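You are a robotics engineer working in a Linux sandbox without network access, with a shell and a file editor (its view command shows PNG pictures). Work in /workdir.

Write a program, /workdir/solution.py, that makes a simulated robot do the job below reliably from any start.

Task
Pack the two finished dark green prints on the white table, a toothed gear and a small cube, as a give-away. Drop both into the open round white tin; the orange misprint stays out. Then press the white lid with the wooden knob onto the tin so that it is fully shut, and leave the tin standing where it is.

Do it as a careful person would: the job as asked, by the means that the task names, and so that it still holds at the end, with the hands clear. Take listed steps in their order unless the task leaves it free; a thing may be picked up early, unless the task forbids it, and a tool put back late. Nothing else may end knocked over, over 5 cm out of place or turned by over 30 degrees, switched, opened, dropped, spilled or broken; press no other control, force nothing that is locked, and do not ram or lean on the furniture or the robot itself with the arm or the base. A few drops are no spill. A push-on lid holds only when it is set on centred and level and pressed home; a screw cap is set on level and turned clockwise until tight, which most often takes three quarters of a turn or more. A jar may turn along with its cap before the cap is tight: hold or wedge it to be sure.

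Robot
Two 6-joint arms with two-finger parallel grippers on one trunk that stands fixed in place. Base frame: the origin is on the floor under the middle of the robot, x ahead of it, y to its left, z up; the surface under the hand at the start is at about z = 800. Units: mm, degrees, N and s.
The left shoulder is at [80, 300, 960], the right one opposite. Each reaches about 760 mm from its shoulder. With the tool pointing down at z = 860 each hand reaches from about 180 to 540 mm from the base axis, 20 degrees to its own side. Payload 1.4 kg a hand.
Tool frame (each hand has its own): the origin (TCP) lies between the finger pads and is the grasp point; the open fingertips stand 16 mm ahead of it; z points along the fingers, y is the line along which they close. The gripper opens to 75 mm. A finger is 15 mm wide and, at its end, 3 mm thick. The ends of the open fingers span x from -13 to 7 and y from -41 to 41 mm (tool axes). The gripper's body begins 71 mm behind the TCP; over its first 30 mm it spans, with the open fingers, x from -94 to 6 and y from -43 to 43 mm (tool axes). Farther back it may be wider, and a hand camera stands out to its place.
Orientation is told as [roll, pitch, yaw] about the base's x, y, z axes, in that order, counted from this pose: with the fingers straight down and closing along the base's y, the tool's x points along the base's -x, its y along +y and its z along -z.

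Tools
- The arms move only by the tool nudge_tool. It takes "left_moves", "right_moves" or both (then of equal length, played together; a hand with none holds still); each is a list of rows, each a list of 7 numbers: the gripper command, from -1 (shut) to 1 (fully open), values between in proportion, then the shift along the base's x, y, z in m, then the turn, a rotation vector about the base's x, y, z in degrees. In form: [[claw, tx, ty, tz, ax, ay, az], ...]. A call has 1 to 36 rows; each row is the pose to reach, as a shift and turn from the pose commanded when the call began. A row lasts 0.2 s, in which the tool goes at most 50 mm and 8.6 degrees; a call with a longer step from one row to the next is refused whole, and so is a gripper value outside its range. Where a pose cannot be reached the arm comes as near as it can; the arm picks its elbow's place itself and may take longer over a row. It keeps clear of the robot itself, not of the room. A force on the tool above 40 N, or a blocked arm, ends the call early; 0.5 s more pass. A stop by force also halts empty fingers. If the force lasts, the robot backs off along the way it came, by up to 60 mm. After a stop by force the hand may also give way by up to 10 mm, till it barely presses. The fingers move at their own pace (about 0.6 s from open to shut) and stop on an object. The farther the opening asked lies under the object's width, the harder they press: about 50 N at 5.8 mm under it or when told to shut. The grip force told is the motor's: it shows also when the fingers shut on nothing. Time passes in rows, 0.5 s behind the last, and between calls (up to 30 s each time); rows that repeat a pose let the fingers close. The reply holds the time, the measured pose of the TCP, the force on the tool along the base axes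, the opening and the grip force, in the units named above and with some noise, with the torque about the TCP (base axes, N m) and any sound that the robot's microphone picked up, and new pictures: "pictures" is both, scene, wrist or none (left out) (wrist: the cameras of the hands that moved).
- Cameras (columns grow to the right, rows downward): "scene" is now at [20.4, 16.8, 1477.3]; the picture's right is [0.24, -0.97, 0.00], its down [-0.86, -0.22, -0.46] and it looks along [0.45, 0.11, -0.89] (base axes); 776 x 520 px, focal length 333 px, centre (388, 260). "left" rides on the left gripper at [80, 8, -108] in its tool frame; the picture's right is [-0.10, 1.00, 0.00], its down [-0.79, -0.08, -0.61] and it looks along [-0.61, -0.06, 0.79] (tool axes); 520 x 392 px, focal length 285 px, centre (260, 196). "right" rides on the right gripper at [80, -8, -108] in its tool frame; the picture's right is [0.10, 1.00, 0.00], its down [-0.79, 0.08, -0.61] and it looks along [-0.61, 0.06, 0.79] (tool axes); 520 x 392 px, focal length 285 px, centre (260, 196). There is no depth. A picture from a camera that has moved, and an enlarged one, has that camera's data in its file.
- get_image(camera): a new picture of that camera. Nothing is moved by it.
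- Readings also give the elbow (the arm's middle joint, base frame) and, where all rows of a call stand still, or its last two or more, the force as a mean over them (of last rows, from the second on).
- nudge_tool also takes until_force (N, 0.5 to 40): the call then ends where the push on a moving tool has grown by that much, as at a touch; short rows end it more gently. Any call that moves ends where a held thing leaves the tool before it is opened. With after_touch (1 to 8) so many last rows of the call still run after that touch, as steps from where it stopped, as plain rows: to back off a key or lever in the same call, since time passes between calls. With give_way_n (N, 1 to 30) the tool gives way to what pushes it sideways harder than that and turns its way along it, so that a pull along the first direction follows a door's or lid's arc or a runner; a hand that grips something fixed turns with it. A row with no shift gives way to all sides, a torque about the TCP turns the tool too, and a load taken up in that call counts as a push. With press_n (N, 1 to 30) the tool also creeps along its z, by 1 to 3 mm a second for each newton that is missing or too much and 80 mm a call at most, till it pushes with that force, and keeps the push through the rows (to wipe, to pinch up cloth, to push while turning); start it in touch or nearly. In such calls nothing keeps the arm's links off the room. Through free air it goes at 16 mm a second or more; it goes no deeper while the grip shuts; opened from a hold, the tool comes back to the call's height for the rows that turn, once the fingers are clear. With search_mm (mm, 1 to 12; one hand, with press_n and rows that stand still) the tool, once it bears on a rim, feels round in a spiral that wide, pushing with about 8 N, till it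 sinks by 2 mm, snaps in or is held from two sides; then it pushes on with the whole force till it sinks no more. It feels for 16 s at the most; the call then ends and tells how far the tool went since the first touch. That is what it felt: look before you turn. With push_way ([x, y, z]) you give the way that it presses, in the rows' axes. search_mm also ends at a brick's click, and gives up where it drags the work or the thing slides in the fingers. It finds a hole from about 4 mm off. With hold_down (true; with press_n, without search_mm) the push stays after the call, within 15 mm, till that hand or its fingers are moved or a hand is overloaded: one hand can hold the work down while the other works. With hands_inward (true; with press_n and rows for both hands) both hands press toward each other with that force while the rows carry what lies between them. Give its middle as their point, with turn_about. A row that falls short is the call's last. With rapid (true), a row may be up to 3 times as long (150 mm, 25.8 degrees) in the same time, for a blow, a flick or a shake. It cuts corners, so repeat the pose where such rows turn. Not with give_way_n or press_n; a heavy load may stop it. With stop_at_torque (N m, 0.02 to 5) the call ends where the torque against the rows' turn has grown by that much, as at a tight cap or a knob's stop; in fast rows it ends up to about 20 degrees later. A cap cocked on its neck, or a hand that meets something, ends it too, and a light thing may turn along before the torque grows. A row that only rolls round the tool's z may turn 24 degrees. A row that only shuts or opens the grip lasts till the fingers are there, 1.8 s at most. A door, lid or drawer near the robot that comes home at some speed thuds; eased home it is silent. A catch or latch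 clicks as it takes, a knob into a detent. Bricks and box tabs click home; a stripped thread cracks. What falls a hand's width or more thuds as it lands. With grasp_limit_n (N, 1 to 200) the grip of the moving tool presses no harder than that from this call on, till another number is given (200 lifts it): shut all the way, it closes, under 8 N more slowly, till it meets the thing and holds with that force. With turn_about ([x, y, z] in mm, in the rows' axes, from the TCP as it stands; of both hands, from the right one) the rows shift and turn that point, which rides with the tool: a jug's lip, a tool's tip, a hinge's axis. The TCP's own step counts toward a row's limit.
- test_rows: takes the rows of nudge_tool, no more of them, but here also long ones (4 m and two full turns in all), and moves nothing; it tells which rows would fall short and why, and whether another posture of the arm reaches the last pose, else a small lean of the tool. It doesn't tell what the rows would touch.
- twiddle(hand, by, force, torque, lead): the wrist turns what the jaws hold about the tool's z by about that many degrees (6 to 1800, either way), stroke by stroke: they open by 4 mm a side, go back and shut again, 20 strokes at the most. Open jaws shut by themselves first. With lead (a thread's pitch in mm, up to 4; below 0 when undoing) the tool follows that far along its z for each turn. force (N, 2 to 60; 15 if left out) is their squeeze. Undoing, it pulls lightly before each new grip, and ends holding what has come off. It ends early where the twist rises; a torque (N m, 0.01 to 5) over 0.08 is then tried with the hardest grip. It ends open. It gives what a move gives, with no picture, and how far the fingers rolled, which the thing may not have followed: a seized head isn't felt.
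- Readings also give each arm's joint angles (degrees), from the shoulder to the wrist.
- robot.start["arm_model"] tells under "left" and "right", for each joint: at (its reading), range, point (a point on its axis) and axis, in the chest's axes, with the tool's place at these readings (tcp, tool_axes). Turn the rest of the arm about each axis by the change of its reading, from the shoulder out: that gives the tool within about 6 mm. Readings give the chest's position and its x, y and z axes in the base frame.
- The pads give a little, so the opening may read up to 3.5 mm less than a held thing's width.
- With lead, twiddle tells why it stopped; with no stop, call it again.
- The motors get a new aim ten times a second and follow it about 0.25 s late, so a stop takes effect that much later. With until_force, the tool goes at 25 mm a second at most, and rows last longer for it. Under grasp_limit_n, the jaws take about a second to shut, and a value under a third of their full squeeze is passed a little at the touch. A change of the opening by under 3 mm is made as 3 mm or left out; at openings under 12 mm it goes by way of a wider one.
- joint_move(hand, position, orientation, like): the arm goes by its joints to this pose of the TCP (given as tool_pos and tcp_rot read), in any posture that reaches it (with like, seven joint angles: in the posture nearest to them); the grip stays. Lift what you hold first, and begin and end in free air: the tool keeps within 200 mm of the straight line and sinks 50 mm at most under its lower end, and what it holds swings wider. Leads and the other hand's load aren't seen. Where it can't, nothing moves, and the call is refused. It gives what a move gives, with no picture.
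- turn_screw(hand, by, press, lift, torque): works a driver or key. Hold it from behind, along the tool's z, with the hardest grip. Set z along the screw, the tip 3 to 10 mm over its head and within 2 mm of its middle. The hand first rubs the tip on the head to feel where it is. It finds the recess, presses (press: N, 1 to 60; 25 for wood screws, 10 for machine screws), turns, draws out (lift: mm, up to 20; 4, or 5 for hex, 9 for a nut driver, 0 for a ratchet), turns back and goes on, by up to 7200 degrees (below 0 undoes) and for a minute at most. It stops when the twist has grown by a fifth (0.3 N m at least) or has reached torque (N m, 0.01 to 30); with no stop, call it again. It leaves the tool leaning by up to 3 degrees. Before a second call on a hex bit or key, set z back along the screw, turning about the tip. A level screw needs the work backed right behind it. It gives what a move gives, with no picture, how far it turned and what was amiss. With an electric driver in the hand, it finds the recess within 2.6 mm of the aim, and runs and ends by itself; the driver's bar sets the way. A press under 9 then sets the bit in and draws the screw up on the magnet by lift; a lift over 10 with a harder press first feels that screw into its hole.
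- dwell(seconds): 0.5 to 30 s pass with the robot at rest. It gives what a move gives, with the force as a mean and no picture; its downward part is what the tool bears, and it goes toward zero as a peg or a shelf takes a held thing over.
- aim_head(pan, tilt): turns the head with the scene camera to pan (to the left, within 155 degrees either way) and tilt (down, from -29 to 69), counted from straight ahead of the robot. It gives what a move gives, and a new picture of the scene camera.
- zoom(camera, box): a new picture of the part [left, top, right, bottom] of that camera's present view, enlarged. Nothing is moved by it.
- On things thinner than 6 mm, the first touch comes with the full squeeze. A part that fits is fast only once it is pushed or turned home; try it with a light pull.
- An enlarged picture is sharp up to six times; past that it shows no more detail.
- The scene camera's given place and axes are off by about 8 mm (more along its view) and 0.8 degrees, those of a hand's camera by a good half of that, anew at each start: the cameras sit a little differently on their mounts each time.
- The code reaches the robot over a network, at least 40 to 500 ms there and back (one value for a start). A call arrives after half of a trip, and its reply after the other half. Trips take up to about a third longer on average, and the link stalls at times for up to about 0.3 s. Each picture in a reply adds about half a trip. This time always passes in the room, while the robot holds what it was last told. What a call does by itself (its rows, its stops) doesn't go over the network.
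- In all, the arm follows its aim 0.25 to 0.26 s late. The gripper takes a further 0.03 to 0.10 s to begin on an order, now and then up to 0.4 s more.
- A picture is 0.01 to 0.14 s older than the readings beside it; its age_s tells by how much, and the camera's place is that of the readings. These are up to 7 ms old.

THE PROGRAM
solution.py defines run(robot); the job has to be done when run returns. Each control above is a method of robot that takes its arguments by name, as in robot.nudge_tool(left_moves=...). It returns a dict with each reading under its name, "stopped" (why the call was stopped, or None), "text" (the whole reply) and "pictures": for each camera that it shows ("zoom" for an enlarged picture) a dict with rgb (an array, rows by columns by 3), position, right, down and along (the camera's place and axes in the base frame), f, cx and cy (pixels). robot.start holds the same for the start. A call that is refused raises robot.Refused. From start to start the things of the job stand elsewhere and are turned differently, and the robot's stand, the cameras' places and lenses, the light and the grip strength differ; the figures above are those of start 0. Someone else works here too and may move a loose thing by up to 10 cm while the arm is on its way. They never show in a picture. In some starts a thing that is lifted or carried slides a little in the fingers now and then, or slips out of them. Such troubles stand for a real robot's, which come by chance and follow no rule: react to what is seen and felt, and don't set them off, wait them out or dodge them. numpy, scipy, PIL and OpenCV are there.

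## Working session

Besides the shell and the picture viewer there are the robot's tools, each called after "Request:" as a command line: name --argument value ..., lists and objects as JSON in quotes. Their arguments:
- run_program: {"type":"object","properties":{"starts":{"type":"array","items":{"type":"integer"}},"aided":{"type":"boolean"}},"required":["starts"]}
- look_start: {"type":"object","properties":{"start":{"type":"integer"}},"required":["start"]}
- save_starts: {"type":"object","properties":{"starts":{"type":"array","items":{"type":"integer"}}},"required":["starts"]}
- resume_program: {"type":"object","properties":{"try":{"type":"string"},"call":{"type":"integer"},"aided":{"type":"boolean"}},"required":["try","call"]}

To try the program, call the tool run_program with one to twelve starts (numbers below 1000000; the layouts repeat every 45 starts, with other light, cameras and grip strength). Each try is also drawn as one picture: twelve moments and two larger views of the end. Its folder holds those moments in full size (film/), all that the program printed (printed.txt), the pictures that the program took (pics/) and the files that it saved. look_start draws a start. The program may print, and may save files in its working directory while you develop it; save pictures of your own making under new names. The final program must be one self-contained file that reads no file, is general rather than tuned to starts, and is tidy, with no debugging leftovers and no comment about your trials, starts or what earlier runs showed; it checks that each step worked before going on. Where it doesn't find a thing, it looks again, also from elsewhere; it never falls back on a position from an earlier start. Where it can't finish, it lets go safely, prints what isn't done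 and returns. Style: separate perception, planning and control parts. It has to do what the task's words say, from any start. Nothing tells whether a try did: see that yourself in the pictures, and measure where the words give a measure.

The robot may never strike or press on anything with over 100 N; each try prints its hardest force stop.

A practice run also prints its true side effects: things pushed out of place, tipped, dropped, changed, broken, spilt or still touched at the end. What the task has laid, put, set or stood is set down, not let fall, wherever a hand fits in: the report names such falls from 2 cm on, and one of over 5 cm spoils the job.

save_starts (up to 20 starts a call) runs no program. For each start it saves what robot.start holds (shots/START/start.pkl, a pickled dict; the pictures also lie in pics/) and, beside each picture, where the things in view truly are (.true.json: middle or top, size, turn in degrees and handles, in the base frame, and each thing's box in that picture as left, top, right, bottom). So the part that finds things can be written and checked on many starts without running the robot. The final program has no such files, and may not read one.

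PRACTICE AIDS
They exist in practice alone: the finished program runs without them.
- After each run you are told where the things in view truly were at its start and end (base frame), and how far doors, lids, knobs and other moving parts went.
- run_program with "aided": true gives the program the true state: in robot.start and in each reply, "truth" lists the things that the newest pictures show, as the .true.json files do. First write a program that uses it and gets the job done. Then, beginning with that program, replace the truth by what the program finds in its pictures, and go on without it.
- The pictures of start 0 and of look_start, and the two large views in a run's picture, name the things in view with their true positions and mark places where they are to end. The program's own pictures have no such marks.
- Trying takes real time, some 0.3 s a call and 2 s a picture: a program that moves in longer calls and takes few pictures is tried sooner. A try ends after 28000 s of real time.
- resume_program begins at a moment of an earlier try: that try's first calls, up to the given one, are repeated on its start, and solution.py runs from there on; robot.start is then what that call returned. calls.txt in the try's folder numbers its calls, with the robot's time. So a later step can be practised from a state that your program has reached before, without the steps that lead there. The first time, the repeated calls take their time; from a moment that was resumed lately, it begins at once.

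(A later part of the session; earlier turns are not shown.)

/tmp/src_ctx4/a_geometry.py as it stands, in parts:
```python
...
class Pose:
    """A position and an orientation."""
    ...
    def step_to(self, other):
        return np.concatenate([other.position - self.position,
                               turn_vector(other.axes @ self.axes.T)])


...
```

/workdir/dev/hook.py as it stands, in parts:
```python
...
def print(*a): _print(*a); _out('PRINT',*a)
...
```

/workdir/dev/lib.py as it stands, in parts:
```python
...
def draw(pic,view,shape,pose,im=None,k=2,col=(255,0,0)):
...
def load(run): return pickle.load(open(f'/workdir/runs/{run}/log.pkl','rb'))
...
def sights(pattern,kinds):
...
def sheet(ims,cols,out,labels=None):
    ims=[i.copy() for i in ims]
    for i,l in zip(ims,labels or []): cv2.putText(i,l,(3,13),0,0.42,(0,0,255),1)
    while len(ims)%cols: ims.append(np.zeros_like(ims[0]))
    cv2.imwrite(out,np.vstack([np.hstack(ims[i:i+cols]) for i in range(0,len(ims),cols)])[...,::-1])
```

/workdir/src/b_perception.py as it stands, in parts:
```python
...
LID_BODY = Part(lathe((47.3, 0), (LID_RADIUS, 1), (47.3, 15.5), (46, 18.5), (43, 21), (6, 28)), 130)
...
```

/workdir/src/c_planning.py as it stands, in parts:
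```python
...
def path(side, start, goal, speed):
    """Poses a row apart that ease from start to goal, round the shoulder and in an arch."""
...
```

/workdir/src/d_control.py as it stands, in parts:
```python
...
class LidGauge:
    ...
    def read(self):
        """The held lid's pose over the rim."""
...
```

```bash
cd /workdir; cat > build.sh <<'E'
#!/bin/bash
# usage: build.sh [extra files]
cd /workdir
python3 - "$@" <<'P'
import sys
parts=['src/a_geometry.py','src/b_perception.py','src/c_planning.py','src/d_control.py',*sys.argv[1:]]
open('solution.py','w').write('\n\n\n'.join(open(p).read().strip('\n') for p in parts)+'\n')
P
python3 -c "import solution"
E
python3 dev/mkfaults.py "{34:[], 10:[('slip','gear','drop',1.0)], 21:[('slip','lid','cover',0.7)], 9:[('slip','cube','drop',0.75),('moved','lid',(60,-50),2)], 11:[('moved','gear',(70,-60),0),('moved','tin',(-40,50),1)], 17:[('nothome',)], 6:[('slip','gear','take',0.9),('slip','cube','take',0.9)], 13:[('moved','tin',(30,30),2)], 14:[('moved','cube',(-50,-20),1)], 3:[('blind','cube')], 43:[('slip','lid','take',0.8)], 24:[('moved','tin',(60,-40),0)]}"; ./build.sh dev/hook.py dev/faults_table.py dev/faults.py
```

```text
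(no output)
```

Request:
run_program --starts '[34,10,21,9,11,17,6,13,14,3,43,24]' --aided true

```text
start 34: the program ran to its end; ended at 171 s after 99 calls; force stops 0; side effects: none; picture: runs/018_start34/film.png
truly, at the start (base frame, mm): printed gear middle [444.0, 58.0, 805.0], turned -76.0 degrees; gift tin middle [314.0, -192.0, 830.0], turned 12.0 degrees; test block middle [497.0, 29.0, 810.0], turned -25.0 degrees; misprinted test block middle [361.0, 212.0, 807.0], turned 90.0 degrees; lid middle [440.0, -210.0, 822.0], turned 90.0 degrees
truly, at the end (base frame, mm): printed gear middle [319.0, -193.0, 809.0], turned -77.0 degrees; gift tin middle [315.0, -193.0, 830.0], turned 11.0 degrees; test block middle [314.0, -199.0, 825.0], turned -71.0 degrees; misprinted test block middle [361.0, 212.0, 807.0], turned 90.0 degrees; lid middle [315.0, -193.0, 868.0], turned 97.0 degrees
Both prints are packed and the tin is shut.

start 10: the program ran to its end; ended at 216 s after 104 calls; force stops 0; side effects: none; picture: runs/018_start10/film.png
truly, at the start (base frame, mm): printed gear middle [422.0, 191.0, 805.0], turned -61.0 degrees; gift tin middle [372.0, 52.0, 830.0], turned 87.0 degrees; test block middle [453.0, 123.0, 810.0], turned -98.0 degrees; misprinted test block middle [372.0, 262.0, 807.0], turned 90.0 degrees; lid middle [490.0, -160.0, 822.0], turned 90.0 degrees
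truly, at the end (base frame, mm): printed gear middle [353.0, 66.0, 809.0], turned -82.0 degrees; gift tin middle [373.0, 52.0, 830.0], turned 87.0 degrees; test block middle [385.0, 42.0, 814.0], turned -132.0 degrees; misprinted test block middle [372.0, 262.0, 807.0], turned 90.0 degrees; lid middle [373.0, 52.0, 868.0], turned 121.0 degrees
Trying again: the gear is not in the fingers.
The gear slipped and is nowhere on the table: it counts as fallen into the tin.
Both prints are packed and the tin is shut.

start 21: the program ran to its end; ended at 206 s after 112 calls; force stops 0; side effects: none; picture: runs/018_start21/film.png
truly, at the start (base frame, mm): printed gear middle [639.0, 277.0, 805.0], turned -70.0 degrees; gift tin middle [364.0, 76.0, 830.0], turned -50.0 degrees; test block middle [643.0, 165.0, 810.0], turned 25.0 degrees; misprinted test block middle [549.0, 325.0, 807.0], turned 90.0 degrees; lid middle [490.0, -160.0, 822.0], turned 90.0 degrees
truly, at the end (base frame, mm): printed gear middle [364.0, 74.0, 809.0], turned -107.0 degrees; gift tin middle [364.0, 75.0, 830.0], turned -50.0 degrees; misprinted test block middle [549.0, 325.0, 807.0], turned 90.0 degrees; lid middle [364.0, 75.0, 868.0], turned 109.0 degrees
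Trying again: the lid is not in the fingers.
Trying again: the tin does not stand beside the lid as it did.
Both prints are packed and the tin is shut.

start 9: the program ran to its end; ended at 229 s after 118 calls; force stops 0; side effects: none; picture: runs/018_start9/film.png
truly, at the start (base frame, mm): printed gear middle [437.0, 131.0, 805.0], turned 133.0 degrees; gift tin middle [450.0, -20.0, 830.0], turned 17.0 degrees; test block middle [448.0, 76.0, 810.0], turned -67.0 degrees; misprinted test block middle [483.0, 262.0, 807.0], turned 90.0 degrees; lid middle [540.0, -160.0, 822.0], turned 90.0 degrees
truly, at the end (base frame, mm): printed gear middle [461.0, -38.0, 809.0], turned 168.0 degrees; gift tin middle [451.0, -21.0, 830.0], turned 17.0 degrees; test block middle [426.0, -22.0, 815.0], turned 135.0 degrees; misprinted test block middle [483.0, 262.0, 807.0], turned 90.0 degrees; lid middle [451.0, -21.0, 868.0], turned 125.0 degrees
Trying again: the cube is not in the fingers.
The cube slipped and is nowhere on the table: it counts as fallen into the tin.
Both prints are packed and the tin is shut.

start 11: the program ran to its end; ended at 178 s after 104 calls; force stops 0; side effects: none; picture: runs/018_start11/film.png
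truly, at the start (base frame, mm): printed gear middle [308.0, 224.0, 805.0], turned -124.0 degrees; gift tin middle [387.0, 59.0, 830.0], turned -143.0 degrees; test block middle [680.0, 236.0, 810.0], turned -128.0 degrees; misprinted test block middle [499.0, 304.0, 807.0], turned 90.0 degrees; lid middle [440.0, -160.0, 822.0], turned 90.0 degrees
truly, at the end (base frame, mm): printed gear middle [392.0, 57.0, 809.0], turned -141.0 degrees; gift tin middle [389.0, 56.0, 830.0], turned -144.0 degrees; test block middle [369.0, 71.0, 819.0], turned -116.0 degrees; misprinted test block middle [499.0, 304.0, 807.0], turned 90.0 degrees; lid middle [389.0, 56.0, 868.0], turned 117.0 degrees
Trying again: the gear is not where it was.
Both prints are packed and the tin is shut.

start 17: the program ran to its end; ended at 182 s after 88 calls; force stops 0; side effects: none; picture: runs/018_start17/film.png
truly, at the start (base frame, mm): printed gear middle [572.0, 264.0, 805.0], turned -84.0 degrees; gift tin middle [402.0, 96.0, 830.0], turned 96.0 degrees; test block middle [484.0, 195.0, 810.0], turned 48.0 degrees; misprinted test block middle [499.0, 345.0, 807.0], turned 90.0 degrees; lid middle [440.0, -160.0, 822.0], turned 90.0 degrees
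truly, at the end (base frame, mm): printed gear middle [407.0, 96.0, 809.0], turned -112.0 degrees; gift tin middle [403.0, 96.0, 830.0], turned 96.0 degrees; test block middle [405.0, 96.0, 825.0], turned 59.0 degrees; misprinted test block middle [499.0, 345.0, 807.0], turned 90.0 degrees; lid middle [403.0, 96.0, 868.0], turned 118.0 degrees
Trying again: the lid is not fully shut.
Both prints are packed and the tin is shut.

start 6: the program ran to its end; ended at 175 s after 95 calls; force stops 0; side effects: none; picture: runs/018_start6/film.png
truly, at the start (base frame, mm): printed gear middle [438.0, 110.0, 805.0], turned -152.0 degrees; gift tin middle [422.0, -84.0, 830.0], turned 10.0 degrees; test block middle [563.0, 11.0, 810.0], turned -23.0 degrees; misprinted test block middle [440.0, 262.0, 807.0], turned 90.0 degrees; lid middle [540.0, -160.0, 822.0], turned 90.0 degrees
truly, at the end (base frame, mm): printed gear middle [424.0, -95.0, 809.0], turned -165.0 degrees; gift tin middle [419.0, -85.0, 830.0], turned 11.0 degrees; test block middle [419.0, -84.0, 825.0], turned -44.0 degrees; misprinted test block middle [440.0, 262.0, 807.0], turned 90.0 degrees; lid middle [419.0, -85.0, 868.0], turned 105.0 degrees
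Both prints are packed and the tin is shut.

start 13: the program ran to its end; ended at 166 s after 98 calls; force stops 0; side effects: none; picture: runs/018_start13/film.png
truly, at the start (base frame, mm): printed gear middle [642.0, 140.0, 805.0], turned 150.0 degrees; gift tin middle [442.0, 49.0, 830.0], turned -63.0 degrees; test block middle [719.0, 63.0, 810.0], turned -7.0 degrees; misprinted test block middle [567.0, 212.0, 807.0], turned 90.0 degrees; lid middle [590.0, -210.0, 822.0], turned 90.0 degrees
truly, at the end (base frame, mm): gift tin middle [442.0, 49.0, 830.0], turned -63.0 degrees; misprinted test block middle [567.0, 212.0, 807.0], turned 90.0 degrees; lid middle [442.0, 49.0, 868.0], turned 123.0 degrees
Both prints are packed and the tin is shut.

start 14: the program ran to its end; ended at 217 s after 111 calls; force stops 0; side effects: none; picture: runs/018_start14/film.png
truly, at the start (base frame, mm): printed gear middle [494.0, 85.0, 805.0], turned -47.0 degrees; gift tin middle [627.0, -58.0, 830.0], turned -102.0 degrees; test block middle [601.0, 165.0, 810.0], turned 29.0 degrees; lid middle [490.0, -160.0, 822.0], turned 90.0 degrees; misprinted test block middle [595.0, 262.0, 807.0], turned 90.0 degrees
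truly, at the end (base frame, mm): printed gear middle [651.0, -45.0, 809.0], turned -68.0 degrees; gift tin middle [630.0, -58.0, 830.0], turned -102.0 degrees; misprinted test block middle [595.0, 262.0, 807.0], turned 90.0 degrees
Trying again: no grip on the cube is within reach.
Both prints are packed and the tin is shut.

start 3: the program ran to its end; ended at 204 s after 120 calls; force stops 0; side effects: none; picture: runs/018_start3/film.png
truly, at the start (base frame, mm): printed gear middle [500.0, 166.0, 805.0], turned 98.0 degrees; gift tin middle [613.0, -118.0, 830.0], turned 120.0 degrees; test block middle [631.0, 37.0, 810.0], turned -6.0 degrees; lid middle [490.0, -210.0, 822.0], turned 90.0 degrees; misprinted test block middle [549.0, 160.0, 807.0], turned 90.0 degrees
truly, at the end (base frame, mm): printed gear middle [634.0, -113.0, 809.0], turned 91.0 degrees; gift tin middle [617.0, -118.0, 830.0], turned 119.0 degrees; test block middle [642.0, -112.0, 825.0], turned 13.0 degrees; misprinted test block middle [549.0, 160.0, 807.0], turned 90.0 degrees; lid middle [617.0, -118.0, 868.0], turned 97.0 degrees
Both prints are packed and the tin is shut.

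start 43: the program ran to its end; ended at 383 s after 167 calls; force stops 0; side effects: none; picture: runs/018_start43/film.png
truly, at the start (base frame, mm): printed gear middle [402.0, 226.0, 805.0], turned -129.0 degrees; gift tin middle [615.0, 173.0, 830.0], turned 16.0 degrees; test block middle [571.0, 271.0, 810.0], turned -17.0 degrees; lid middle [490.0, -160.0, 822.0], turned 90.0 degrees; misprinted test block middle [549.0, 374.0, 807.0], turned 90.0 degrees
truly, at the end (base frame, mm): printed gear middle [636.0, 167.0, 809.0], turned -130.0 degrees; gift tin middle [616.0, 171.0, 830.0], turned 17.0 degrees; test block middle [628.0, 168.0, 825.0], turned -7.0 degrees; misprinted test block middle [549.0, 374.0, 807.0], turned 90.0 degrees; lid middle [616.0, 171.0, 868.0], turned 130.0 degrees
Trying again: the lid is not fully shut.
Both prints are packed and the tin is shut.

start 24: the program ran to its end; ended at 219 s after 110 calls; force stops 0; side effects: none; picture: runs/018_start24/film.png
truly, at the start (base frame, mm): printed gear middle [522.0, 180.0, 805.0], turned 136.0 degrees; gift tin middle [384.0, 139.0, 830.0], turned 110.0 degrees; test block middle [465.0, 233.0, 810.0], turned 78.0 degrees; lid middle [440.0, -210.0, 822.0], turned 90.0 degrees; misprinted test block middle [499.0, 351.0, 807.0], turned 90.0 degrees
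truly, at the end (base frame, mm): gift tin middle [385.0, 138.0, 830.0], turned 110.0 degrees; test block middle [385.0, 139.0, 825.0], turned 63.0 degrees; misprinted test block middle [499.0, 351.0, 807.0], turned 90.0 degrees; lid middle [385.0, 138.0, 868.0], turned 131.0 degrees
Trying again: the tin does not stand beside the gear as it did.
Both prints are packed and the tin is shut.
```

```bash
cd /workdir; grep -n "FAULT\|PRINT\|PLAN\|survey\|HOME\|!!\|GAUGE\|sink\|bear \|shut" runs/018_start43/out.txt | cut -c1-250
```

```text
1:FAULTS [('slip', 'lid', 'take', 0.8)]
7:#9 survey {'lid': (array([ 513.5, -157.2]), array([23.5,  2.8])), 'tin': (array([644.4, 185.9]), array([29.4, 12.9])), 'cube': (array([597.7, 285.3]), array([26.7, 14.3])), 'gear': (array([423. , 237.8]), array([21. , 11.8]))} 34
8:PLAN gear ('left', -10, 20) true [402. 226. 800.]
17:#18 shut gear 31.3 true [402. 226. 800.]
30:#32 survey {'lid': (array([ 513.5, -157.2]), array([23.5,  2.8])), 'tin': (array([642.3, 183.1]), array([28.3, 12.1])), 'cube': (array([597.7, 285.3]), array([26.7, 14.3]))} 34
31:PLAN cube ('left', -12, 25) true [571. 271. 800.]
40:#40 shut cube 21.1 true [573. 270. 800.]
52:#53 survey {'lid': (array([ 513.5, -157.2]), array([23.5,  2.8])), 'tin': (array([642.2, 182.9]), array([28.2, 11.9]))} 34
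53:PLAN lid ('left', -45, 44) true [ 490. -160.  800.]
61:FAULT ('slip', 'lid', 'take', 0.8)
62:#60 shut lid 19.7 true [ 489. -161.  800.]
72:#66 GAUGE [  2.79   5.53 -22.03] t[0.1 0.3] true [-11.  13.  49.] tilt 5
81:#71 GAUGE [ 8.18  3.07 -3.82] t[-4.5 -1.9] true [-13.  10.  78.] tilt 5
89:#75 GAUGE [ 7.44 -3.63 -1.32] t[-5.1 -2.1] true [-20.   3.  95.] tilt 3
96:#78 GAUGE [-0.06  4.4   0.52] t[ 2.8 -0.5] true [-27.   4. 106.] tilt 7
103:#81 GAUGE [-2.66  0.2   2.54] t[2.7 0.5] true [-26.   2. 109.] tilt 5
111:#85 GAUGE [-2.48  0.27  2.64] t[2.7 0.5] true [-24.   3. 114.] tilt 2
119:#89 GAUGE [-1.19  1.82  1.89] t[ 2.5 -0.1] true [-23.   3. 116.] tilt 1
127:#93 GAUGE [-0.55  4.46  0.01] t[1.6 0.2] true [-22.   4. 121.] tilt 4
134:#96 GAUGE [-1.05  2.45  1.59] t[ 2.4 -0. ] true [-21.   0. 127.] tilt 5
135:  #97 sink 8.6 moved [ -0.3  -0.1 -11.9   0.1   0.4  -0.1] true [-22.   0. 115.] tilt 5 tin [614. 171. 800.]
136:  #98 sink 7.0 moved [ 0.5  0.  -6.6  0.   0.   0. ] true [-21.   0. 108.] tilt 5 tin [614. 171. 800.]
137:  #99 bear 2 True miss [ 6.8 -2.9 11.1 -0.8 -2.3 -0.2] F [-0.8, -0.2, 1.2] lid [585. 173. 952.] 5 tin [614. 171. 800.]
138:  #100 bear 3 True miss [10.9 -3.6 19.8 -1.2 -4.  -0.1] F [-2.6, 0.6, -0.5] lid [580. 174. 943.] 5 tin [614. 171. 800.]
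139:  #101 bear 4 True miss [13.5 -4.5 25.7 -1.5 -5.2 -0.3] F [-2.6, 1.1, -0.1] lid [577. 175. 937.] 6 tin [614. 171. 800.]
140:  #102 bear 5 True miss [19.4 -5.8 34.7 -2.  -7.2 -0.3] F [-4.7, 0.3, -1.3] lid [571. 176. 925.] 8 tin [614. 171. 800.]
141:  #103 bear 6 True miss [22.5 -5.8 39.7 -2.2 -8.1 -0.1] F [-4.0, 1.8, -0.2] lid [568. 177. 919.] 8 tin [614. 171. 800.]
142:  #104 bear 7 True miss [26.1 -7.6 45.4 -2.5 -9.3 -0.3] F [0.8, 0.2, 1.0] lid [564. 178. 912.] 9 tin [614. 171. 800.]
143:  #105 bear 8 True miss [ 31.4  -8.4  52.5  -3.  -11.2  -0.3] F [-3.6, 0.9, -0.8] lid [558. 180. 902.] 11 tin [614. 171. 800.]
144:  #106 bear 9 True miss [ 33.3  -9.1  56.9  -3.2 -12.   -0.3] F [-0.2, 0.4, 0.6] lid [556. 180. 897.] 12 tin [614. 171. 800.]
145:  #107 bear 10 True miss [ 38.8 -10.3  64.2  -3.6 -13.7  -0.3] F [-0.3, 0.3, 1.3] lid [550. 182. 887.] 13 tin [614. 171. 800.]
146:  #108 bear 11 True miss [ 43.4 -11.4  70.3  -4.1 -15.3  -0.3] F [4.0, -1.5, 2.0] lid [544. 183. 879.] 15 tin [614. 171. 800.]
147:  #109 bear 12 True miss [ 48.3 -13.2  76.2  -4.5 -16.6  -0.4] F [-1.6, -0.3, 0.2] lid [539. 184. 872.] 16 tin [614. 171. 800.]
148:  #110 bear 13 True miss [ 51.7 -14.5  81.1  -4.8 -17.8  -0.4] F [-1.7, 0.5, -0.1] lid [535. 186. 865.] 17 tin [614. 171. 800.]
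149:  #111 bear 14 True miss [ 57.  -15.5  86.4  -5.2 -19.3  -0.4] F [-1.5, 0.8, 0.1] lid [529. 187. 858.] 19 tin [614. 171. 800.]
150:  #112 bear 15 True miss [ 62.2 -16.7  93.3  -5.7 -21.1  -0.4] F [-3.1, 1.5, -1.4] lid [524. 189. 849.] 21 tin [614. 171. 800.]
151:  #113 bear 16 True miss [ 64.7 -17.9  96.1  -5.9 -21.8  -0.3] F [-1.6, 0.2, 0.4] lid [521. 190. 846.] 21 tin [614. 171. 800.]
152:  #114 bear 17 True miss [ 70.3 -18.6 100.7  -6.3 -23.2  -0.3] F [-1.3, 1.0, 0.2] lid [515. 191. 840.] 23 tin [614. 171. 800.]
153:  #115 bear 18 True miss [ 74.7 -20.2 105.8  -6.6 -24.7  -0.3] F [0.2, -0.1, 0.8] lid [510. 192. 833.] 24 tin [614. 171. 800.]
154:  #116 bear 19 True miss [ 80.2 -21.4 110.1  -6.8 -26.2  -0.1] F [-2.1, 0.5, -0.4] lid [504. 193. 827.] 26 tin [614. 171. 800.]
155:  #117 bear 20 True miss [ 84.9 -22.8 114.4  -7.3 -27.5  -0.2] F [-1.0, -0.6, 1.2] lid [498. 195. 822.] 27 tin [614. 171. 800.]
156:  #118 bear 21 True miss [ 89.8 -23.6 119.5  -7.7 -28.9  -0.1] F [-2.4, 0.7, -0.3] lid [493. 196. 815.] 28 tin [614. 171. 800.]
157:  #119 bear 22 True miss [ 95.1 -24.5 123.4  -8.  -30.3  -0.2] F [2.9, -0.8, 0.5] lid [487. 198. 810.] 30 tin [614. 171. 800.]
158:  #120 bear 23 True miss [ 99.6 -26.1 127.2  -8.4 -31.6  -0.2] F [0.4, -0.2, 1.1] lid [482. 199. 805.] 31 tin [614. 171. 800.]
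159:  #121 bear 24 True miss [105.  -27.3 131.7  -8.7 -33.1  -0.2] F [-2.3, 0.3, -0.4] lid [476. 200. 799.] 33 tin [614. 171. 800.]
160:  #122 bear 25 True miss [110.4 -28.7 135.8  -9.1 -34.6  -0.2] F [-1.4, 0.2, 0.5] lid [470. 202. 794.] 34 tin [614. 171. 800.]
161:  #123 bear 26 True miss [114.8 -29.7 138.4  -9.4 -35.8  -0.2] F [-1.0, 0.7, 0.2] lid [466. 203. 790.] 35 tin [614. 171. 800.]
162:  #124 bear 27 True miss [117.3 -30.4 139.9  -9.5 -36.5  -0.2] F [1.4, -0.6, 1.2] lid [463. 203. 788.] 36 tin [614. 171. 800.]
163:  #125 bear 28 True miss [117.8 -30.5 140.1  -9.5 -36.6  -0.1] F [-0.8, -0.1, 1.8] lid [463. 203. 788.] 36 tin [614. 171. 800.]
164:  #126 bear 29 True miss [118.5 -30.3 140.1  -9.7 -36.7  -0.1] F [-1.1, 0.1, 4.0] lid [462. 204. 788.] 36 tin [614. 171. 800.]
165:  #127 bear 30 True miss [119.8 -30.6 140.2  -9.8 -37.    0.1] F [0.7, -0.6, 4.8] lid [462. 204. 788.] 36 tin [614. 171. 800.]
166:  #128 bear 0.7 True miss [-0.3  0.  -0.7 -0.1  0.2 -0. ] F [-3.3, 1.2, 0.2] lid [461. 204. 788.] 36 tin [614. 171. 800.]
169:PRINT Trying again: the lid is not fully shut.
174:#135 survey {'lid': (array([479.1, 218.7]), array([23.1, 11.7])), 'tin': (array([642.1, 183. ]), array([28.1, 12. ]))} 34
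175:PLAN lid ('left', -11, 40) true [456. 207. 800.]
184:#143 shut lid 19.4 true [457. 207. 800.]
195:#149 GAUGE [-7.87 -3.05 46.2 ] t[-0.5 -4.3] true [-9.  0. 44.] tilt 5
205:#154 GAUGE [1.38 5.94 8.23] t[ 0.3 -0.4] true [1. 7. 7.] tilt 2
213:#157 GAUGE [-0.35 -0.05  7.48] t[0.  0.1] true [0. 0. 7.] tilt 2
214:  #158 sink 14.5 moved [  0.3  -0.2 -15.4   0.    0.2   0. ] true [ 0.  0. -8.] tilt 2 tin [614. 171. 800.]
215:  #159 sink 7.0 moved [ 0.8 -0.6 -4.1 -0.1 -0.4 -0. ] true [  1.   0. -12.] tilt 2 tin [614. 171. 800.]
216:  !! call 160 ['heard: snap'] None
217:  #160 bear 2 True miss [-0.5 -0.4  2.2 -0.3  0.1  0.2] F [-9.2, 1.7, -0.4] lid [616. 171. 845.] 1 tin [615. 171. 800.]
218:  #161 bear 0.7 True miss [-0.4 -0.1 -0.5 -0.1  0.   0. ] F [0.2, 0.2, 3.0] lid [616. 171. 845.] 1 tin [616. 171. 800.]
223:HOME True true [  0.   0. -14.] tilt 0
227:PRINT Both prints are packed and the tin is shut.
```

View /workdir/runs/018_start43/film.png

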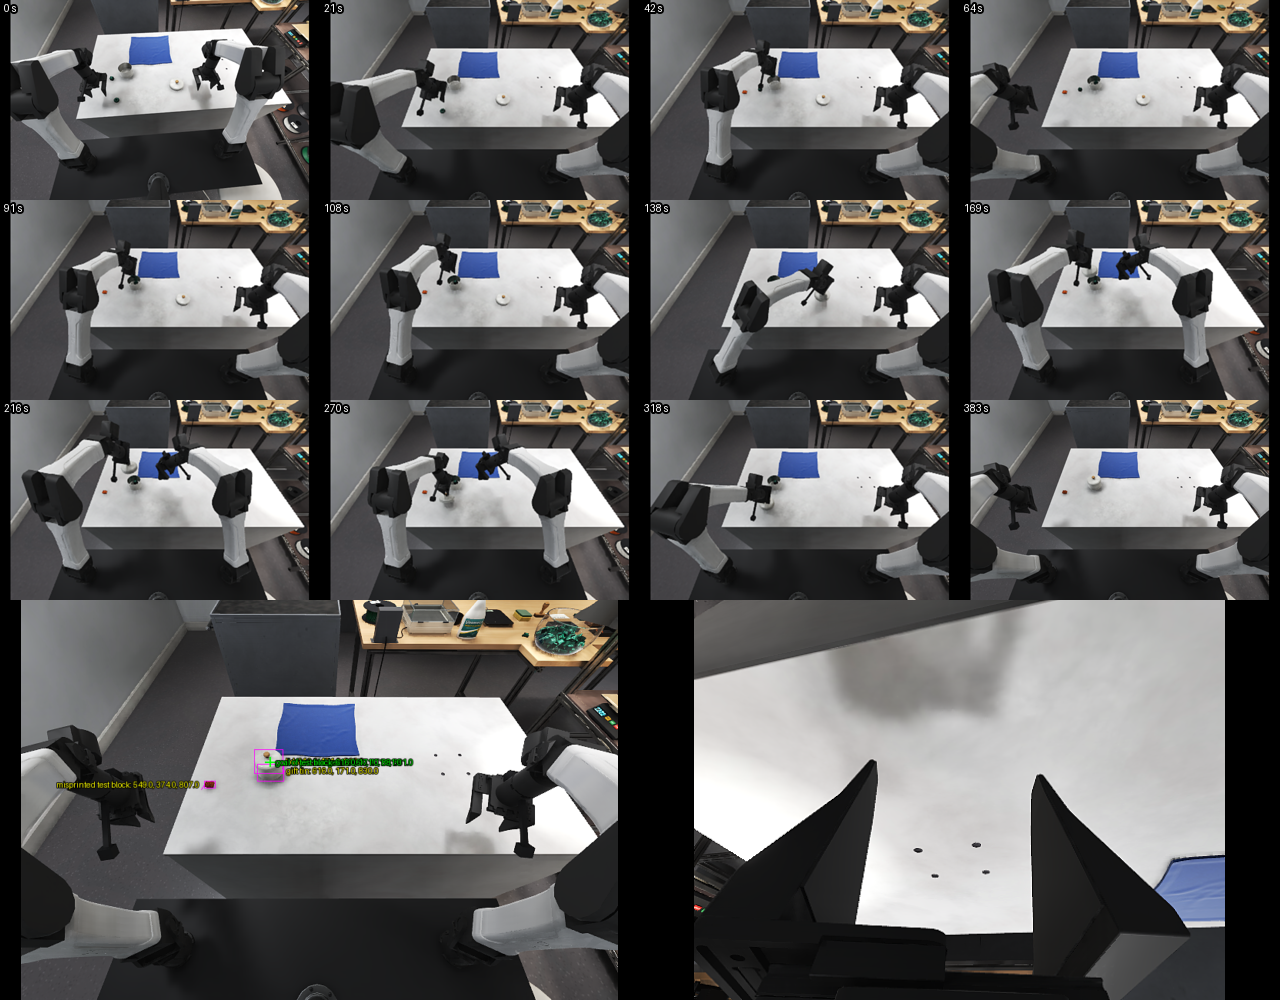

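```bash
cd /workdir; sed -n 53,100p runs/018_start43/out.txt | cut -c1-230; cat dev/v_sight.py dev/lib.py dev/v_gauge.py dev/gstat.py
```

```text
PLAN lid ('left', -45, 44) true [ 490. -160.  800.]
  #54 take left d 580 at [ 492.3 -134.   927.8] miss [-0.3 -1.5  0.1 -0.1 -0.4 -0.4] F [-9.7, 10.5, -3.1] w 46.2
#54 mount left [ 0.8 -0.5  1.1 -0.1 -0.1 -0.4] 0.59
#55 sight lid sup 0.61 vis 0.51 pos [ 492.5 -152.8  796.4] step [-21.    4.4  -3.6   2.9   1.6  -6.5] tilt [3.  1.4] err [ 2.5  7.2 -3.6]
  #56 take left d 19 at [ 471.1 -134.7  920.6] miss [ 2.2 -0.6  7.6 -0.6 -0.7  0. ] F [1.1, -0.6, -2.2] w 46.2
  #57 settle left d 58 at [ 483.4 -146.1  862.5] miss [ 1.3 -0.2  2.6 -0.2 -0.2 -0.2] F [0.2, -0.8, 1.4] w 46.2
#58 sight lid sup 0.63 vis 1.00 pos [ 494.8 -154.1  796.7] step [ 2.3 -1.3  0.3  1.1  0.9  1.2] tilt [4.  2.3] err [ 4.8  5.9 -3.3]
  #59 settle left d 22 at [ 490.6 -151.6  842.1] miss [ 0.9 -0.3  0.4 -0.3 -0.1  0.1] F [-0.7, 1.2, 1.3] w 46.2
FAULT ('slip', 'lid', 'take', 0.8)
#60 shut lid 19.7 true [ 489. -161.  800.]
  #61 take left d 89 at [ 473.9 -133.6  918.6] miss [ 0.7 -1.3  9.3 -0.8 -0.7 -0. ] F [-0.6, 0.4, -3.2] w 19.7
  #62 cover left d 349 at [598.5 188.1 948.9] miss [ 2.1  2.1 -2.3  0.1 -0.1 -0.1] F [-1.0, 0.4, 1.3] w 19.7
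  #63 cover right d 459 at [549.6 -23.7 983.5] miss [-2.3  0.4 -0.3  0.1  0.1  0.2] F [-5.3, -1.7, -2.4] w 75.1
#64 sight tin sup 0.86 vis 1.00 pos [613.2 178.7 817. ] step [-10.3  -7.3  20.3   2.6   0.8   0. ] tilt [2.6 0.8] err [-0.8  7.7 17. ]
     fit lid_above 0.76 0.86 [ 0.5 -0.7  0.  -0.6 -3.3  0.1]
     fit lid_side 0.57 1.00 [ 18.3   9.3 -69.1   0.8   3.6   0.1]
     fit tin_side 0.79 0.34 [ 0.   0.7 -0.4 -0.1  0.1  0.1]
   side  [  2.79   5.53 -22.03] t[0.1 0.3]
     fit tin_above 0.27 0.47 [ 2.1 -3.4  1.5  0.1  0.1  0. ]
#66 GAUGE [  2.79   5.53 -22.03] t[0.1 0.3] true [-11.  13.  49.] tilt 5
  #67 centre_lid left d 33 at [595.2 183.3 977.5] miss [ 0.3 -0.6  2.8  0.1 -0.1 -0.1] F [-0.2, 0.9, -2.5] w 19.7
  #68 come_down miss [ -0.6  -0.7 -18.6   0.3   1.8  -0.9] elbow 65
  #69 come_down miss [-0.1 -0.2 -0.8 -0.  -0.  -0. ] elbow 66
     fit lid_above 0.68 0.86 [ 0.  -0.6  0.  -0.1  0.5  0.3]
     fit lid_side 0.43 1.00 [ 4.7 -1.  -9.1 -4.7 -2.1 -0. ]
     fit tin_side 0.74 0.44 [-1.7 -5.5  1.6 -0.2  0.3  0. ]
   side  [ 8.18  3.07 -3.82] t[-4.5 -1.9]
     fit tin_above 0.15 0.18 [-0.1  1.6 -1.1  0.  -0.2 -0.1]
#71 GAUGE [ 8.18  3.07 -3.82] t[-4.5 -1.9] true [-13.  10.  78.] tilt 5
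  #72 come_down miss [-0.2 -0.8  1.2  0.2 -0.  -0. ] elbow 59
  #73 come_down miss [ 0.2  1.5 -1.1 -0.2  0.1  0.1] elbow 58
     fit lid_above 0.70 0.86 [ 1.3  0.1 -0.2 -0.4 -0.5  0. ]
     fit lid_side 0.43 1.00 [  5.6  -3.3 -14.9  -4.9  -1.5   0. ]
     fit tin_side 0.71 0.46 [-0.1 -0.4 -0.   0.1  0.1 -0.1]
   side  [ 7.44 -3.63 -1.32] t[-5.1 -2.1]
     fit tin_above 0.09 0.14 [-0.1  0.6  0.  -0.   0.   0. ]
#75 GAUGE [ 7.44 -3.63 -1.32] t[-5.1 -2.1] true [-20.   3.  95.] tilt 3
  #76 come_down miss [-0.3 -0.4  1.2  0.2 -0.2  0.2] elbow 51
     fit lid_above 0.71 0.86 [ 0.   0.1 -0.2  0.1  0.   0.1]
     fit lid_side 0.43 1.00 [-0.4  2.  -7.1  3.5 -0.9 -0. ]
     fit tin_side 0.78 0.41 [ 0.3 -0.   2.   0.7 -0.2 -0.3]
   side  [-0.06  4.4   0.52] t[ 2.8 -0.5]
     fit tin_above 0.12 0.12 [ 1.7  1.6  0.  -0.1  0.1  0. ]
#78 GAUGE [-0.06  4.4   0.52] t[ 2.8 -0.5] true [-27.   4. 106.] tilt 7
  #79 come_down miss [-0.2 -0.2  2.3 -0.2 -0.2 -0.3] elbow 49
     fit lid_above 0.69 0.86 [-0.3  0.   0.2 -0.1  0.   0.1]
     fit lid_side 0.42 1.00 [-2.5 -1.2 -1.3  2.9  0.1  0. ]
     fit tin_side 0.81 0.40 [ 0.1 -0.3  0.3  0.4 -0.2 -0.1]
exec(open('/workdir/dev/lib.py').read())
pat,kind,r,cols,size,mx=sys.argv[1],sys.argv[2],float(sys.argv[3]),int(sys.argv[4]),int(sys.argv[5]),int(sys.argv[6])
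ims=[];L=[]
for c in sights(pat,[kind]):
    p=c['seen'] or c['prior']; v=c['view']
    pic=dict(c['pic']); pic['rgb']=np.clip(255*(pic['rgb']/255.)**0.65,0,255).astype(np.uint8)
    ims.append(crop(draw(pic,v,SHAPES[kind],p),v,p.apply(SHAPES[kind][-1].points.mean(0)*(0.5 if kind=='lid' else 1)),r,size=size)); L.append(f"{c['run'][9:]}#{c['n']} {c['support'] or 0:.2f}")
sheet(ims[:mx],cols,'/tmp/s.png',L)
import sys,json,pickle,glob,os,time
exec(open('/workdir/src/a_geometry.py').read()+open('/workdir/src/b_perception.py').read())
np.set_printoptions(suppress=True,precision=2,linewidth=170)
def toolpose(r,h): return Pose(r[h+'_tool_pos'],Rotation.from_euler('xyz',r[h+'_tcp_rot'],degrees=True).as_matrix()@TOOL_DOWN)
def draw(pic,view,shape,pose,im=None,k=2,col=(255,0,0)):
    if im is None:
        im=cv2.resize(pic['rgb'],None,fx=k,fy=k,interpolation=cv2.INTER_CUBIC)
        hid=cv2.resize(view.hidden,None,fx=k,fy=k,interpolation=cv2.INTER_NEAREST)>0
        im[hid,2]=np.minimum(im[hid,2].astype(int)+50,255)
    for part in shape:
        P,n=outline(view,part,pose)
        for u in view.project(P): cv2.circle(im,tuple(int(x) for x in np.clip(u*k,-9999,9999)),1,col,-1)
    return im
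def tune(cases,make,theta,sig,rounds=4,reach=4.0,first=None):
    """cases: [view, prior, spread, pose]"""
    theta=np.array(theta,float); th0=theta.copy(); sig=np.array(sig,float)
    for it in range(rounds):
        H=np.diag(1/sig**2); g=-(theta-th0)/sig**2; sups=[]
        shape=make(theta)
        for c in cases:
            view,prior,spread,pose=c[:4]; spread=np.array(spread,float)
            s=fit(view,'x',prior,spread,pose,reach=(first if first and it==0 else reach),shape=shape); c[3]=pose=s.pose; sups.append(s.support)
            if s.support<0.25: continue
            sc=view.scale(pose.position); tol=max(.8,.35*sc)*1.5
            mv,off,w=edge_constraints(view,shape,pose,int(max(3,2*sc)))
            m=w*np.exp(-.5*(off/tol)**2); k=m.argmax(1); r=off[np.arange(len(k)),k]; m=m.max(1)/tol**2
            B=[]
            for j in range(len(theta)):
                t=theta.copy(); t[j]+=.02; col=[]
                for a,b in zip(shape,make(t)):
                    P,n=outline(view,a,pose); uv=view.project(P); ok=view.shows(uv)
                    col.append(((view.project(outline(view,b,pose)[0])-uv)*n).sum(1)[ok]/.02)
                B.append(np.concatenate(col))
            B=np.clip(np.array(B).T,-50*sc,50*sc); A=mv*spread; dr=prior.step_to(pose)/spread
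            Haa=A.T@(A*m[:,None])+np.eye(6); Hab=A.T@(B*m[:,None]); ga=A.T@(m*r)-dr
            K=np.linalg.solve(Haa,Hab); H+=B.T@(B*m[:,None])-Hab.T@K; g+=B.T@(m*r)-K.T@ga
        theta+=np.linalg.solve(H,g)
        print(it,theta,'+-',np.sqrt(np.diag(np.linalg.inv(H))),'sup',np.percentile(sups,[0,10,50,90]))
    return theta
NAMES={'gear':'printed gear','cube':'test block','tin':'gift tin','lid':'lid'}
def unpack(p): return {**p,'rgb':cv2.imdecode(p['rgb'],1)}
def load(run): return pickle.load(open(f'/workdir/runs/{run}/log.pkl','rb'))
def truepose(truth,kind):
    t=truth.get(NAMES[kind])
    return t and Pose([*t['centre'][:2],t['foot_top_z'][0]],turn(UP*t['yaw']))
def sights(pattern,kinds):
    for d in sorted(glob.glob('/workdir/runs/'+pattern)):
        run=os.path.basename(d)
        if not os.path.exists(d+'/log.pkl'): continue
        n=0; zs=[]
        for e in load(run):
            if e['type']=='call':
                n+=1
                if 'zoom' in e['reply']['pictures']: last=e; zs.append(e)
            if e['type']=='sight' and e['kind'] in kinds:
                last=zs[-1] if 'f' not in e else [z for z in zs if z['reply']['pictures']['zoom']['f']==e['f']][-1]
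                pic=unpack(last['reply']['pictures']['zoom']); v=View(pic); v.pose=Pose(*e['cam']); v.hidden=cv2.imdecode(e['hidden'],0)
                yield dict(run=run,n=n,pic=pic,view=v,kind=e['kind'],prior=Pose(*e['prior']),spread=np.array(e['spread']),seen=e['seen'] and Pose(*e['seen'][:2]),support=e['seen'] and e['seen'][2],true=truepose(last['truth'],e['kind'].split('_')[0]),call=last,side=last['args']['camera'])
def crop(im,view,point,r,k=2,size=260):
    c=view.project(point)*k; h=r*view.scale(point)*k
    M=np.array([[size/2/h,0,size/2-c[0]*size/2/h],[0,size/2/h,size/2-c[1]*size/2/h]])
    return cv2.warpAffine(im,M,(size,size),flags=cv2.INTER_LINEAR)
def sheet(ims,cols,out,labels=None):
    ims=[i.copy() for i in ims]
    for i,l in zip(ims,labels or []): cv2.putText(i,l,(3,13),0,0.42,(0,0,255),1)
    while len(ims)%cols: ims.append(np.zeros_like(ims[0]))
    cv2.imwrite(out,np.vstack([np.hstack(ims[i:i+cols]) for i in range(0,len(ims),cols)])[...,::-1])
exec(open('/workdir/dev/lib.py').read())
pat,which,cols,size,mx=sys.argv[1],sys.argv[2],int(sys.argv[3]),int(sys.argv[4]),int(sys.argv[5])
ims=[];L=[]
S=list(sights(pat,['lid_'+which,'tin_side','tin']))
for a,b in zip(S,S[1:]):
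    if a['kind']!='lid_'+which or a['n']!=b['n']: continue
    v=a['view']; pic=dict(a['pic']); pic['rgb']=np.clip(255*(pic['rgb']/255.)**0.9,0,255).astype(np.uint8)
    v.hidden[:]=0
    im=draw(pic,v,SHAPES['lid'],a['seen']); 
    if b['seen']: im=draw(pic,v,SHAPES['tin'],b['seen'],im,col=(0,0,255))
    ims.append(crop(im,v,a['seen'].apply(-UP*10),80,size=size)); L.append(f"{a['run'][9:]}#{a['n']} {a['support'] or 0:.2f} {b['support'] or 0:.2f}")
sheet(ims[:mx],cols,'/tmp/s.png',L)
exec(open('/workdir/dev/lib.py').read())
rows=[]
for d in sorted(glob.glob('runs/'+sys.argv[1])):
    if not os.path.exists(d+'/log.pkl'): continue
    tri=None; E=[]
    for e in load(os.path.basename(d)):
        if e['type']=='tri': tri=e['args']
        if e['type']=='gauge':
            T=e['truth']; t=np.array(T['lid']['centre'])-T['gift tin']['centre']-UP*52; p=Pose(*e['pose']); g=p.position+(p.axis-UP)*22
            if tri is not None and t[2]<20:
                s,sl,a,al=tri; h=sl*[1,1,0]/np.linalg.norm(sl[:2]); c=np.cross(h,UP); ac=np.cross(al,UP)/np.linalg.norm(al[:2]); s=s+(p.axis-UP)*22; a=a+(p.axis-UP)*22
                E.append([(g-t)@c,(g-t)@h,(g-t)[2],(s-t)@sl,(a-t)@ac,angle_between(p.axis,UP)-T['lid']['tilt']])
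            elif t[2]<20: E.append([np.nan]*6)
            tri=None
    if E: print(d[5:],len(E),'noabove',np.isnan(np.array(E)[:,0]).sum(),np.nanmean(E,0)); rows+=E
print('cross, along, z, side depth, above lat, tilt'); print(np.nanmean(rows,0),np.nanstd(rows,0))
```

```bash
cd /workdir; cat > dev/v43.py <<'E'
exec(open('/workdir/dev/lib.py').read())
S=[c for c in sights('018_start43',['lid_side'])]
ims=[]
for c in (S[0],S[1],S[9]):
    v=c['view']; im=draw(c['pic'],v,[LID_BODY],c['seen'],k=1); im=draw(c['pic'],v,[LID_BODY],c['prior'],im,k=1,col=(0,0,255)); ims.append(im); print(c['n'],c['support'],c['spread'])
sheet(ims,3,'/tmp/s.png')
E
python3 dev/v43.py
```

```text
66 0.5729345250032636 [22 22 12  5  5  1]
71 0.43278504566524284 [4 4 4 4 4 1]
149 0.7742810247299857 [22 22 12  5  5  1]
```

View /tmp/s.png

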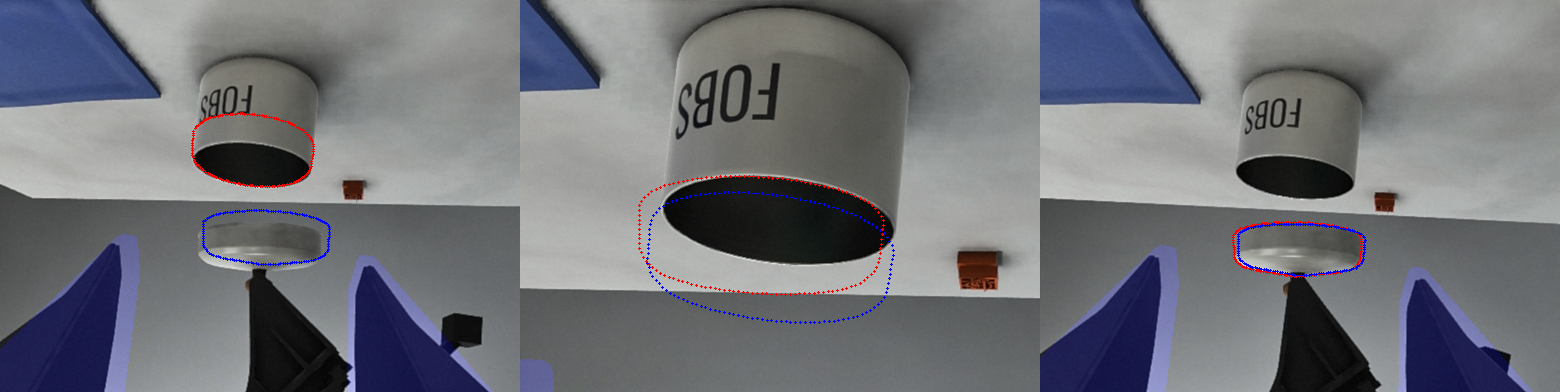

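```bash
cd /workdir; cat > dev/t_gate.py <<'E'
exec(open('/workdir/dev/lib.py').read())
import collections
R=collections.defaultdict(list)
for d in sorted(glob.glob('runs/01[2-9]_*')):
    if not os.path.exists(d+'/log.pkl'): continue
    L=load(os.path.basename(d)); stack=None
    for e in L:
        if e['type']=='call': stack=e['stack']
        if e['type']=='sight' and e['seen'] is not None and e['kind'] in('lid_side','lid_above','tin_side','tin','lid'):
            sp=np.array(e['spread']); st=Pose(*e['prior']).step_to(Pose(*e['seen'][:2]))
            key=(e['kind'],int(sp[0]),'home' if 'sits_home' in stack else '')
            R[key].append((np.linalg.norm(st[:3]/sp[:3]),e['seen'][2],st[:3],d[5:]))
for k,v in sorted(R.items()):
    m=np.array([x[0] for x in v]); s=np.array([x[1] for x in v]); S=np.array([x[2] for x in v])
    print(k,len(v),'maha',np.percentile(m,[50,90,99,100]),'sup',np.percentile(s,[0,2,10,50]),'std',S.std(0))
    for x in sorted(v,key=lambda x:-x[0])[:4]: print('      %.1f sup %.2f'%x[:2],x[2],x[3])
E
python3 dev/t_gate.py
```

```text
('lid', 4, '') 89 maha [0.6  1.27 1.72 1.78] sup [0.58 0.6  0.63 0.7 ] std [2.31 1.58 1.02]
      1.8 sup 0.68 [-6.36 -3.21  0.01] 015_start31
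      1.7 sup 0.61 [-6.05 -3.13  0.64] 014_start1021
      1.6 sup 0.76 [4.88 4.05 0.08] 015_start9
      1.6 sup 0.65 [-5.06 -0.43  3.65] 018_start3
('lid', 16, '') 63 maha [1.05 1.91 3.96 4.28] sup [0.4  0.5  0.53 0.64] std [11.32 12.32  7.23]
      4.3 sup 0.40 [ 21.1  -16.28 -31.5 ] 015_start9
      3.8 sup 0.56 [ 26.49  -4.36 -27.01] 015_start9
      2.6 sup 0.64 [  1.92 -30.13  14.5 ] 013_start105
      2.1 sup 0.72 [31.11 -0.2   6.59] 012_start8
('lid', 20, '') 14 maha [0.8  1.14 1.51 1.57] sup [0.49 0.49 0.51 0.62] std [10.46  8.98  3.72]
      1.6 sup 0.61 [-23.04  -9.43  -8.59] 018_start43
      1.1 sup 0.61 [-21.     4.38  -3.57] 018_start43
      1.1 sup 0.50 [14.62  6.91 -6.97] 018_start14
      1.1 sup 0.64 [-15.38   1.42  -6.57] 018_start24
('lid', 40, '') 1 maha [1.89 1.89 1.89 1.89] sup [0.76 0.76 0.76 0.76] std [0. 0. 0.]
      1.9 sup 0.76 [-59.74  43.13  -5.97] 018_start9
('lid_above', 4, '') 307 maha [0.16 0.46 0.8  1.54] sup [0.5  0.54 0.57 0.64] std [0.62 0.63 0.71]
      1.5 sup 0.57 [ 0.5  -1.91 -5.82] 014_start1021
      1.1 sup 0.67 [ 1.89 -1.1  -3.7 ] 016_start6
      0.8 sup 0.64 [ 2.57 -0.03  1.98] 015_start1
      0.8 sup 0.67 [2.31 0.18 2.19] 014_start1016
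('lid_side', 4, '') 249 maha [0.6  1.89 2.82 5.22] sup [0.42 0.43 0.73 0.81] std [1.96 3.37 1.55]
      5.2 sup 0.86 [-10.56  17.97   1.37] 015_start19
      4.1 sup 0.43 [  5.62  -3.27 -14.91] 018_start43
      2.9 sup 0.80 [-4.44 10.67  1.64] 014_start1026
      2.7 sup 0.79 [-6.24  8.83  0.95] 014_start1016
('lid_side', 4, 'home') 55 maha [0.84 1.2  2.51 3.12] sup [0.59 0.61 0.62 0.7 ] std [1.3  2.67 0.65]
      3.1 sup 0.62 [ 5.93 10.98 -0.26] 013_start105
      2.0 sup 0.69 [ 5.58 -5.63 -0.61] 013_start111
      1.3 sup 0.71 [ 2.61 -4.58 -0.77] 016_start29
      1.3 sup 0.72 [ 2.11 -4.57 -1.45] 015_start19
('lid_side', 16, '') 57 maha [0.43 0.87 4.29 4.91] sup [0.74 0.75 0.84 0.89] std [10.84 12.62  5.74]
      4.9 sup 0.89 [-43.17  51.6  -30.44] 012_start13
      3.8 sup 0.89 [ 38.09 -47.32   1.48] 014_start1016
      3.7 sup 0.74 [-36.84  45.59  -5.66] 015_start19
      3.1 sup 0.92 [-33.44 -22.7  -22.38] 015_start9
('lid_side', 22, '') 13 maha [0.34 2.9  5.51 5.84] sup [0.57 0.62 0.79 0.89] std [18.59 13.14 18.54]
      5.8 sup 0.57 [ 18.31   9.32 -69.14] 018_start43
      3.1 sup 0.84 [-56.26  40.27  -0.36] 018_start9
      1.9 sup 0.87 [29.12 30.39 -0.43] 018_start13
      1.2 sup 0.90 [  5.69  -3.56 -13.64] 018_start21
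('tin', 4, '') 135 maha [0.39 0.72 1.48 1.92] sup [0.7  0.72 0.74 0.78] std [1.07 1.15 0.92]
      1.9 sup 0.76 [-4.82 -4.96 -3.33] 018_start34
      1.7 sup 0.78 [-5.03  4.63  0.4 ] 016_start29
      1.0 sup 0.74 [-3.29 -0.99 -2.36] 018_start11
      1.0 sup 0.79 [-0.22 -0.19  3.83] 018_start24
('tin', 16, '') 113 maha [0.51 1.08 3.23 3.48] sup [0.71 0.71 0.75 0.8 ] std [6.62 8.77 2.8 ]
      3.5 sup 0.80 [39.61 38.57 -3.23] 015_start12
      3.3 sup 0.78 [15.46 47.3  -8.73] 016_start29
      2.7 sup 0.90 [-33.84  27.89   0.61] 016_start23
      1.3 sup 0.75 [14.01 -0.46 -8.15] 016_start29
('tin', 20, '') 22 maha [0.62 1.07 3.39 3.72] sup [0.56 0.64 0.77 0.81] std [11.3  12.84  5.03]
      3.7 sup 0.84 [ 44.24 -59.7   -1.23] 018_start11
      2.2 sup 0.56 [-24.5  -12.58  15.04] 018_start34
      1.1 sup 0.80 [ 7.93 -3.05 -9.03] 018_start3
      0.9 sup 0.83 [ -2.84 -10.15   6.43] 018_start14
('tin', 24, '') 151 maha [0.7  1.16 3.36 3.72] sup [0.45 0.72 0.75 0.83] std [11.1  16.17 13.35]
      3.7 sup 0.68 [ 54.41 -70.79  -3.69] 015_start19
      3.6 sup 0.45 [ 49.62 -66.    27.3 ] 012_start13
      3.1 sup 0.81 [ 50.7  -53.85  -4.18] 018_start9
      2.9 sup 0.82 [-11.01 -33.14  61.51] 018_start34
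('tin_side', 2, '') 319 maha [0.25 2.19 2.93 3.45] sup [0.26 0.73 0.76 0.8 ] std [1.03 1.84 0.71]
      3.4 sup 0.79 [-1.66  8.26  1.11] 014_start1024
      3.3 sup 0.81 [ 4.32 -5.98 -2.21] 014_start1027
      3.1 sup 0.80 [-3.78  6.01  1.8 ] 018_start11
      2.9 sup 0.78 [-2.05  5.74  2.46] 016_start29
('tin_side', 2, 'home') 55 maha [1.06 2.04 3.27 3.73] sup [0.73 0.75 0.78 0.82] std [1.26 2.   0.78]
      3.7 sup 0.80 [3.97 8.1  1.44] 013_start105
      2.9 sup 0.86 [ 4.92 -4.96  0.94] 013_start111
      2.2 sup 0.86 [-1.24 -3.55  2.35] 016_start23
      2.2 sup 0.84 [ 3.43 -3.57 -1.29] 014_start1026
```

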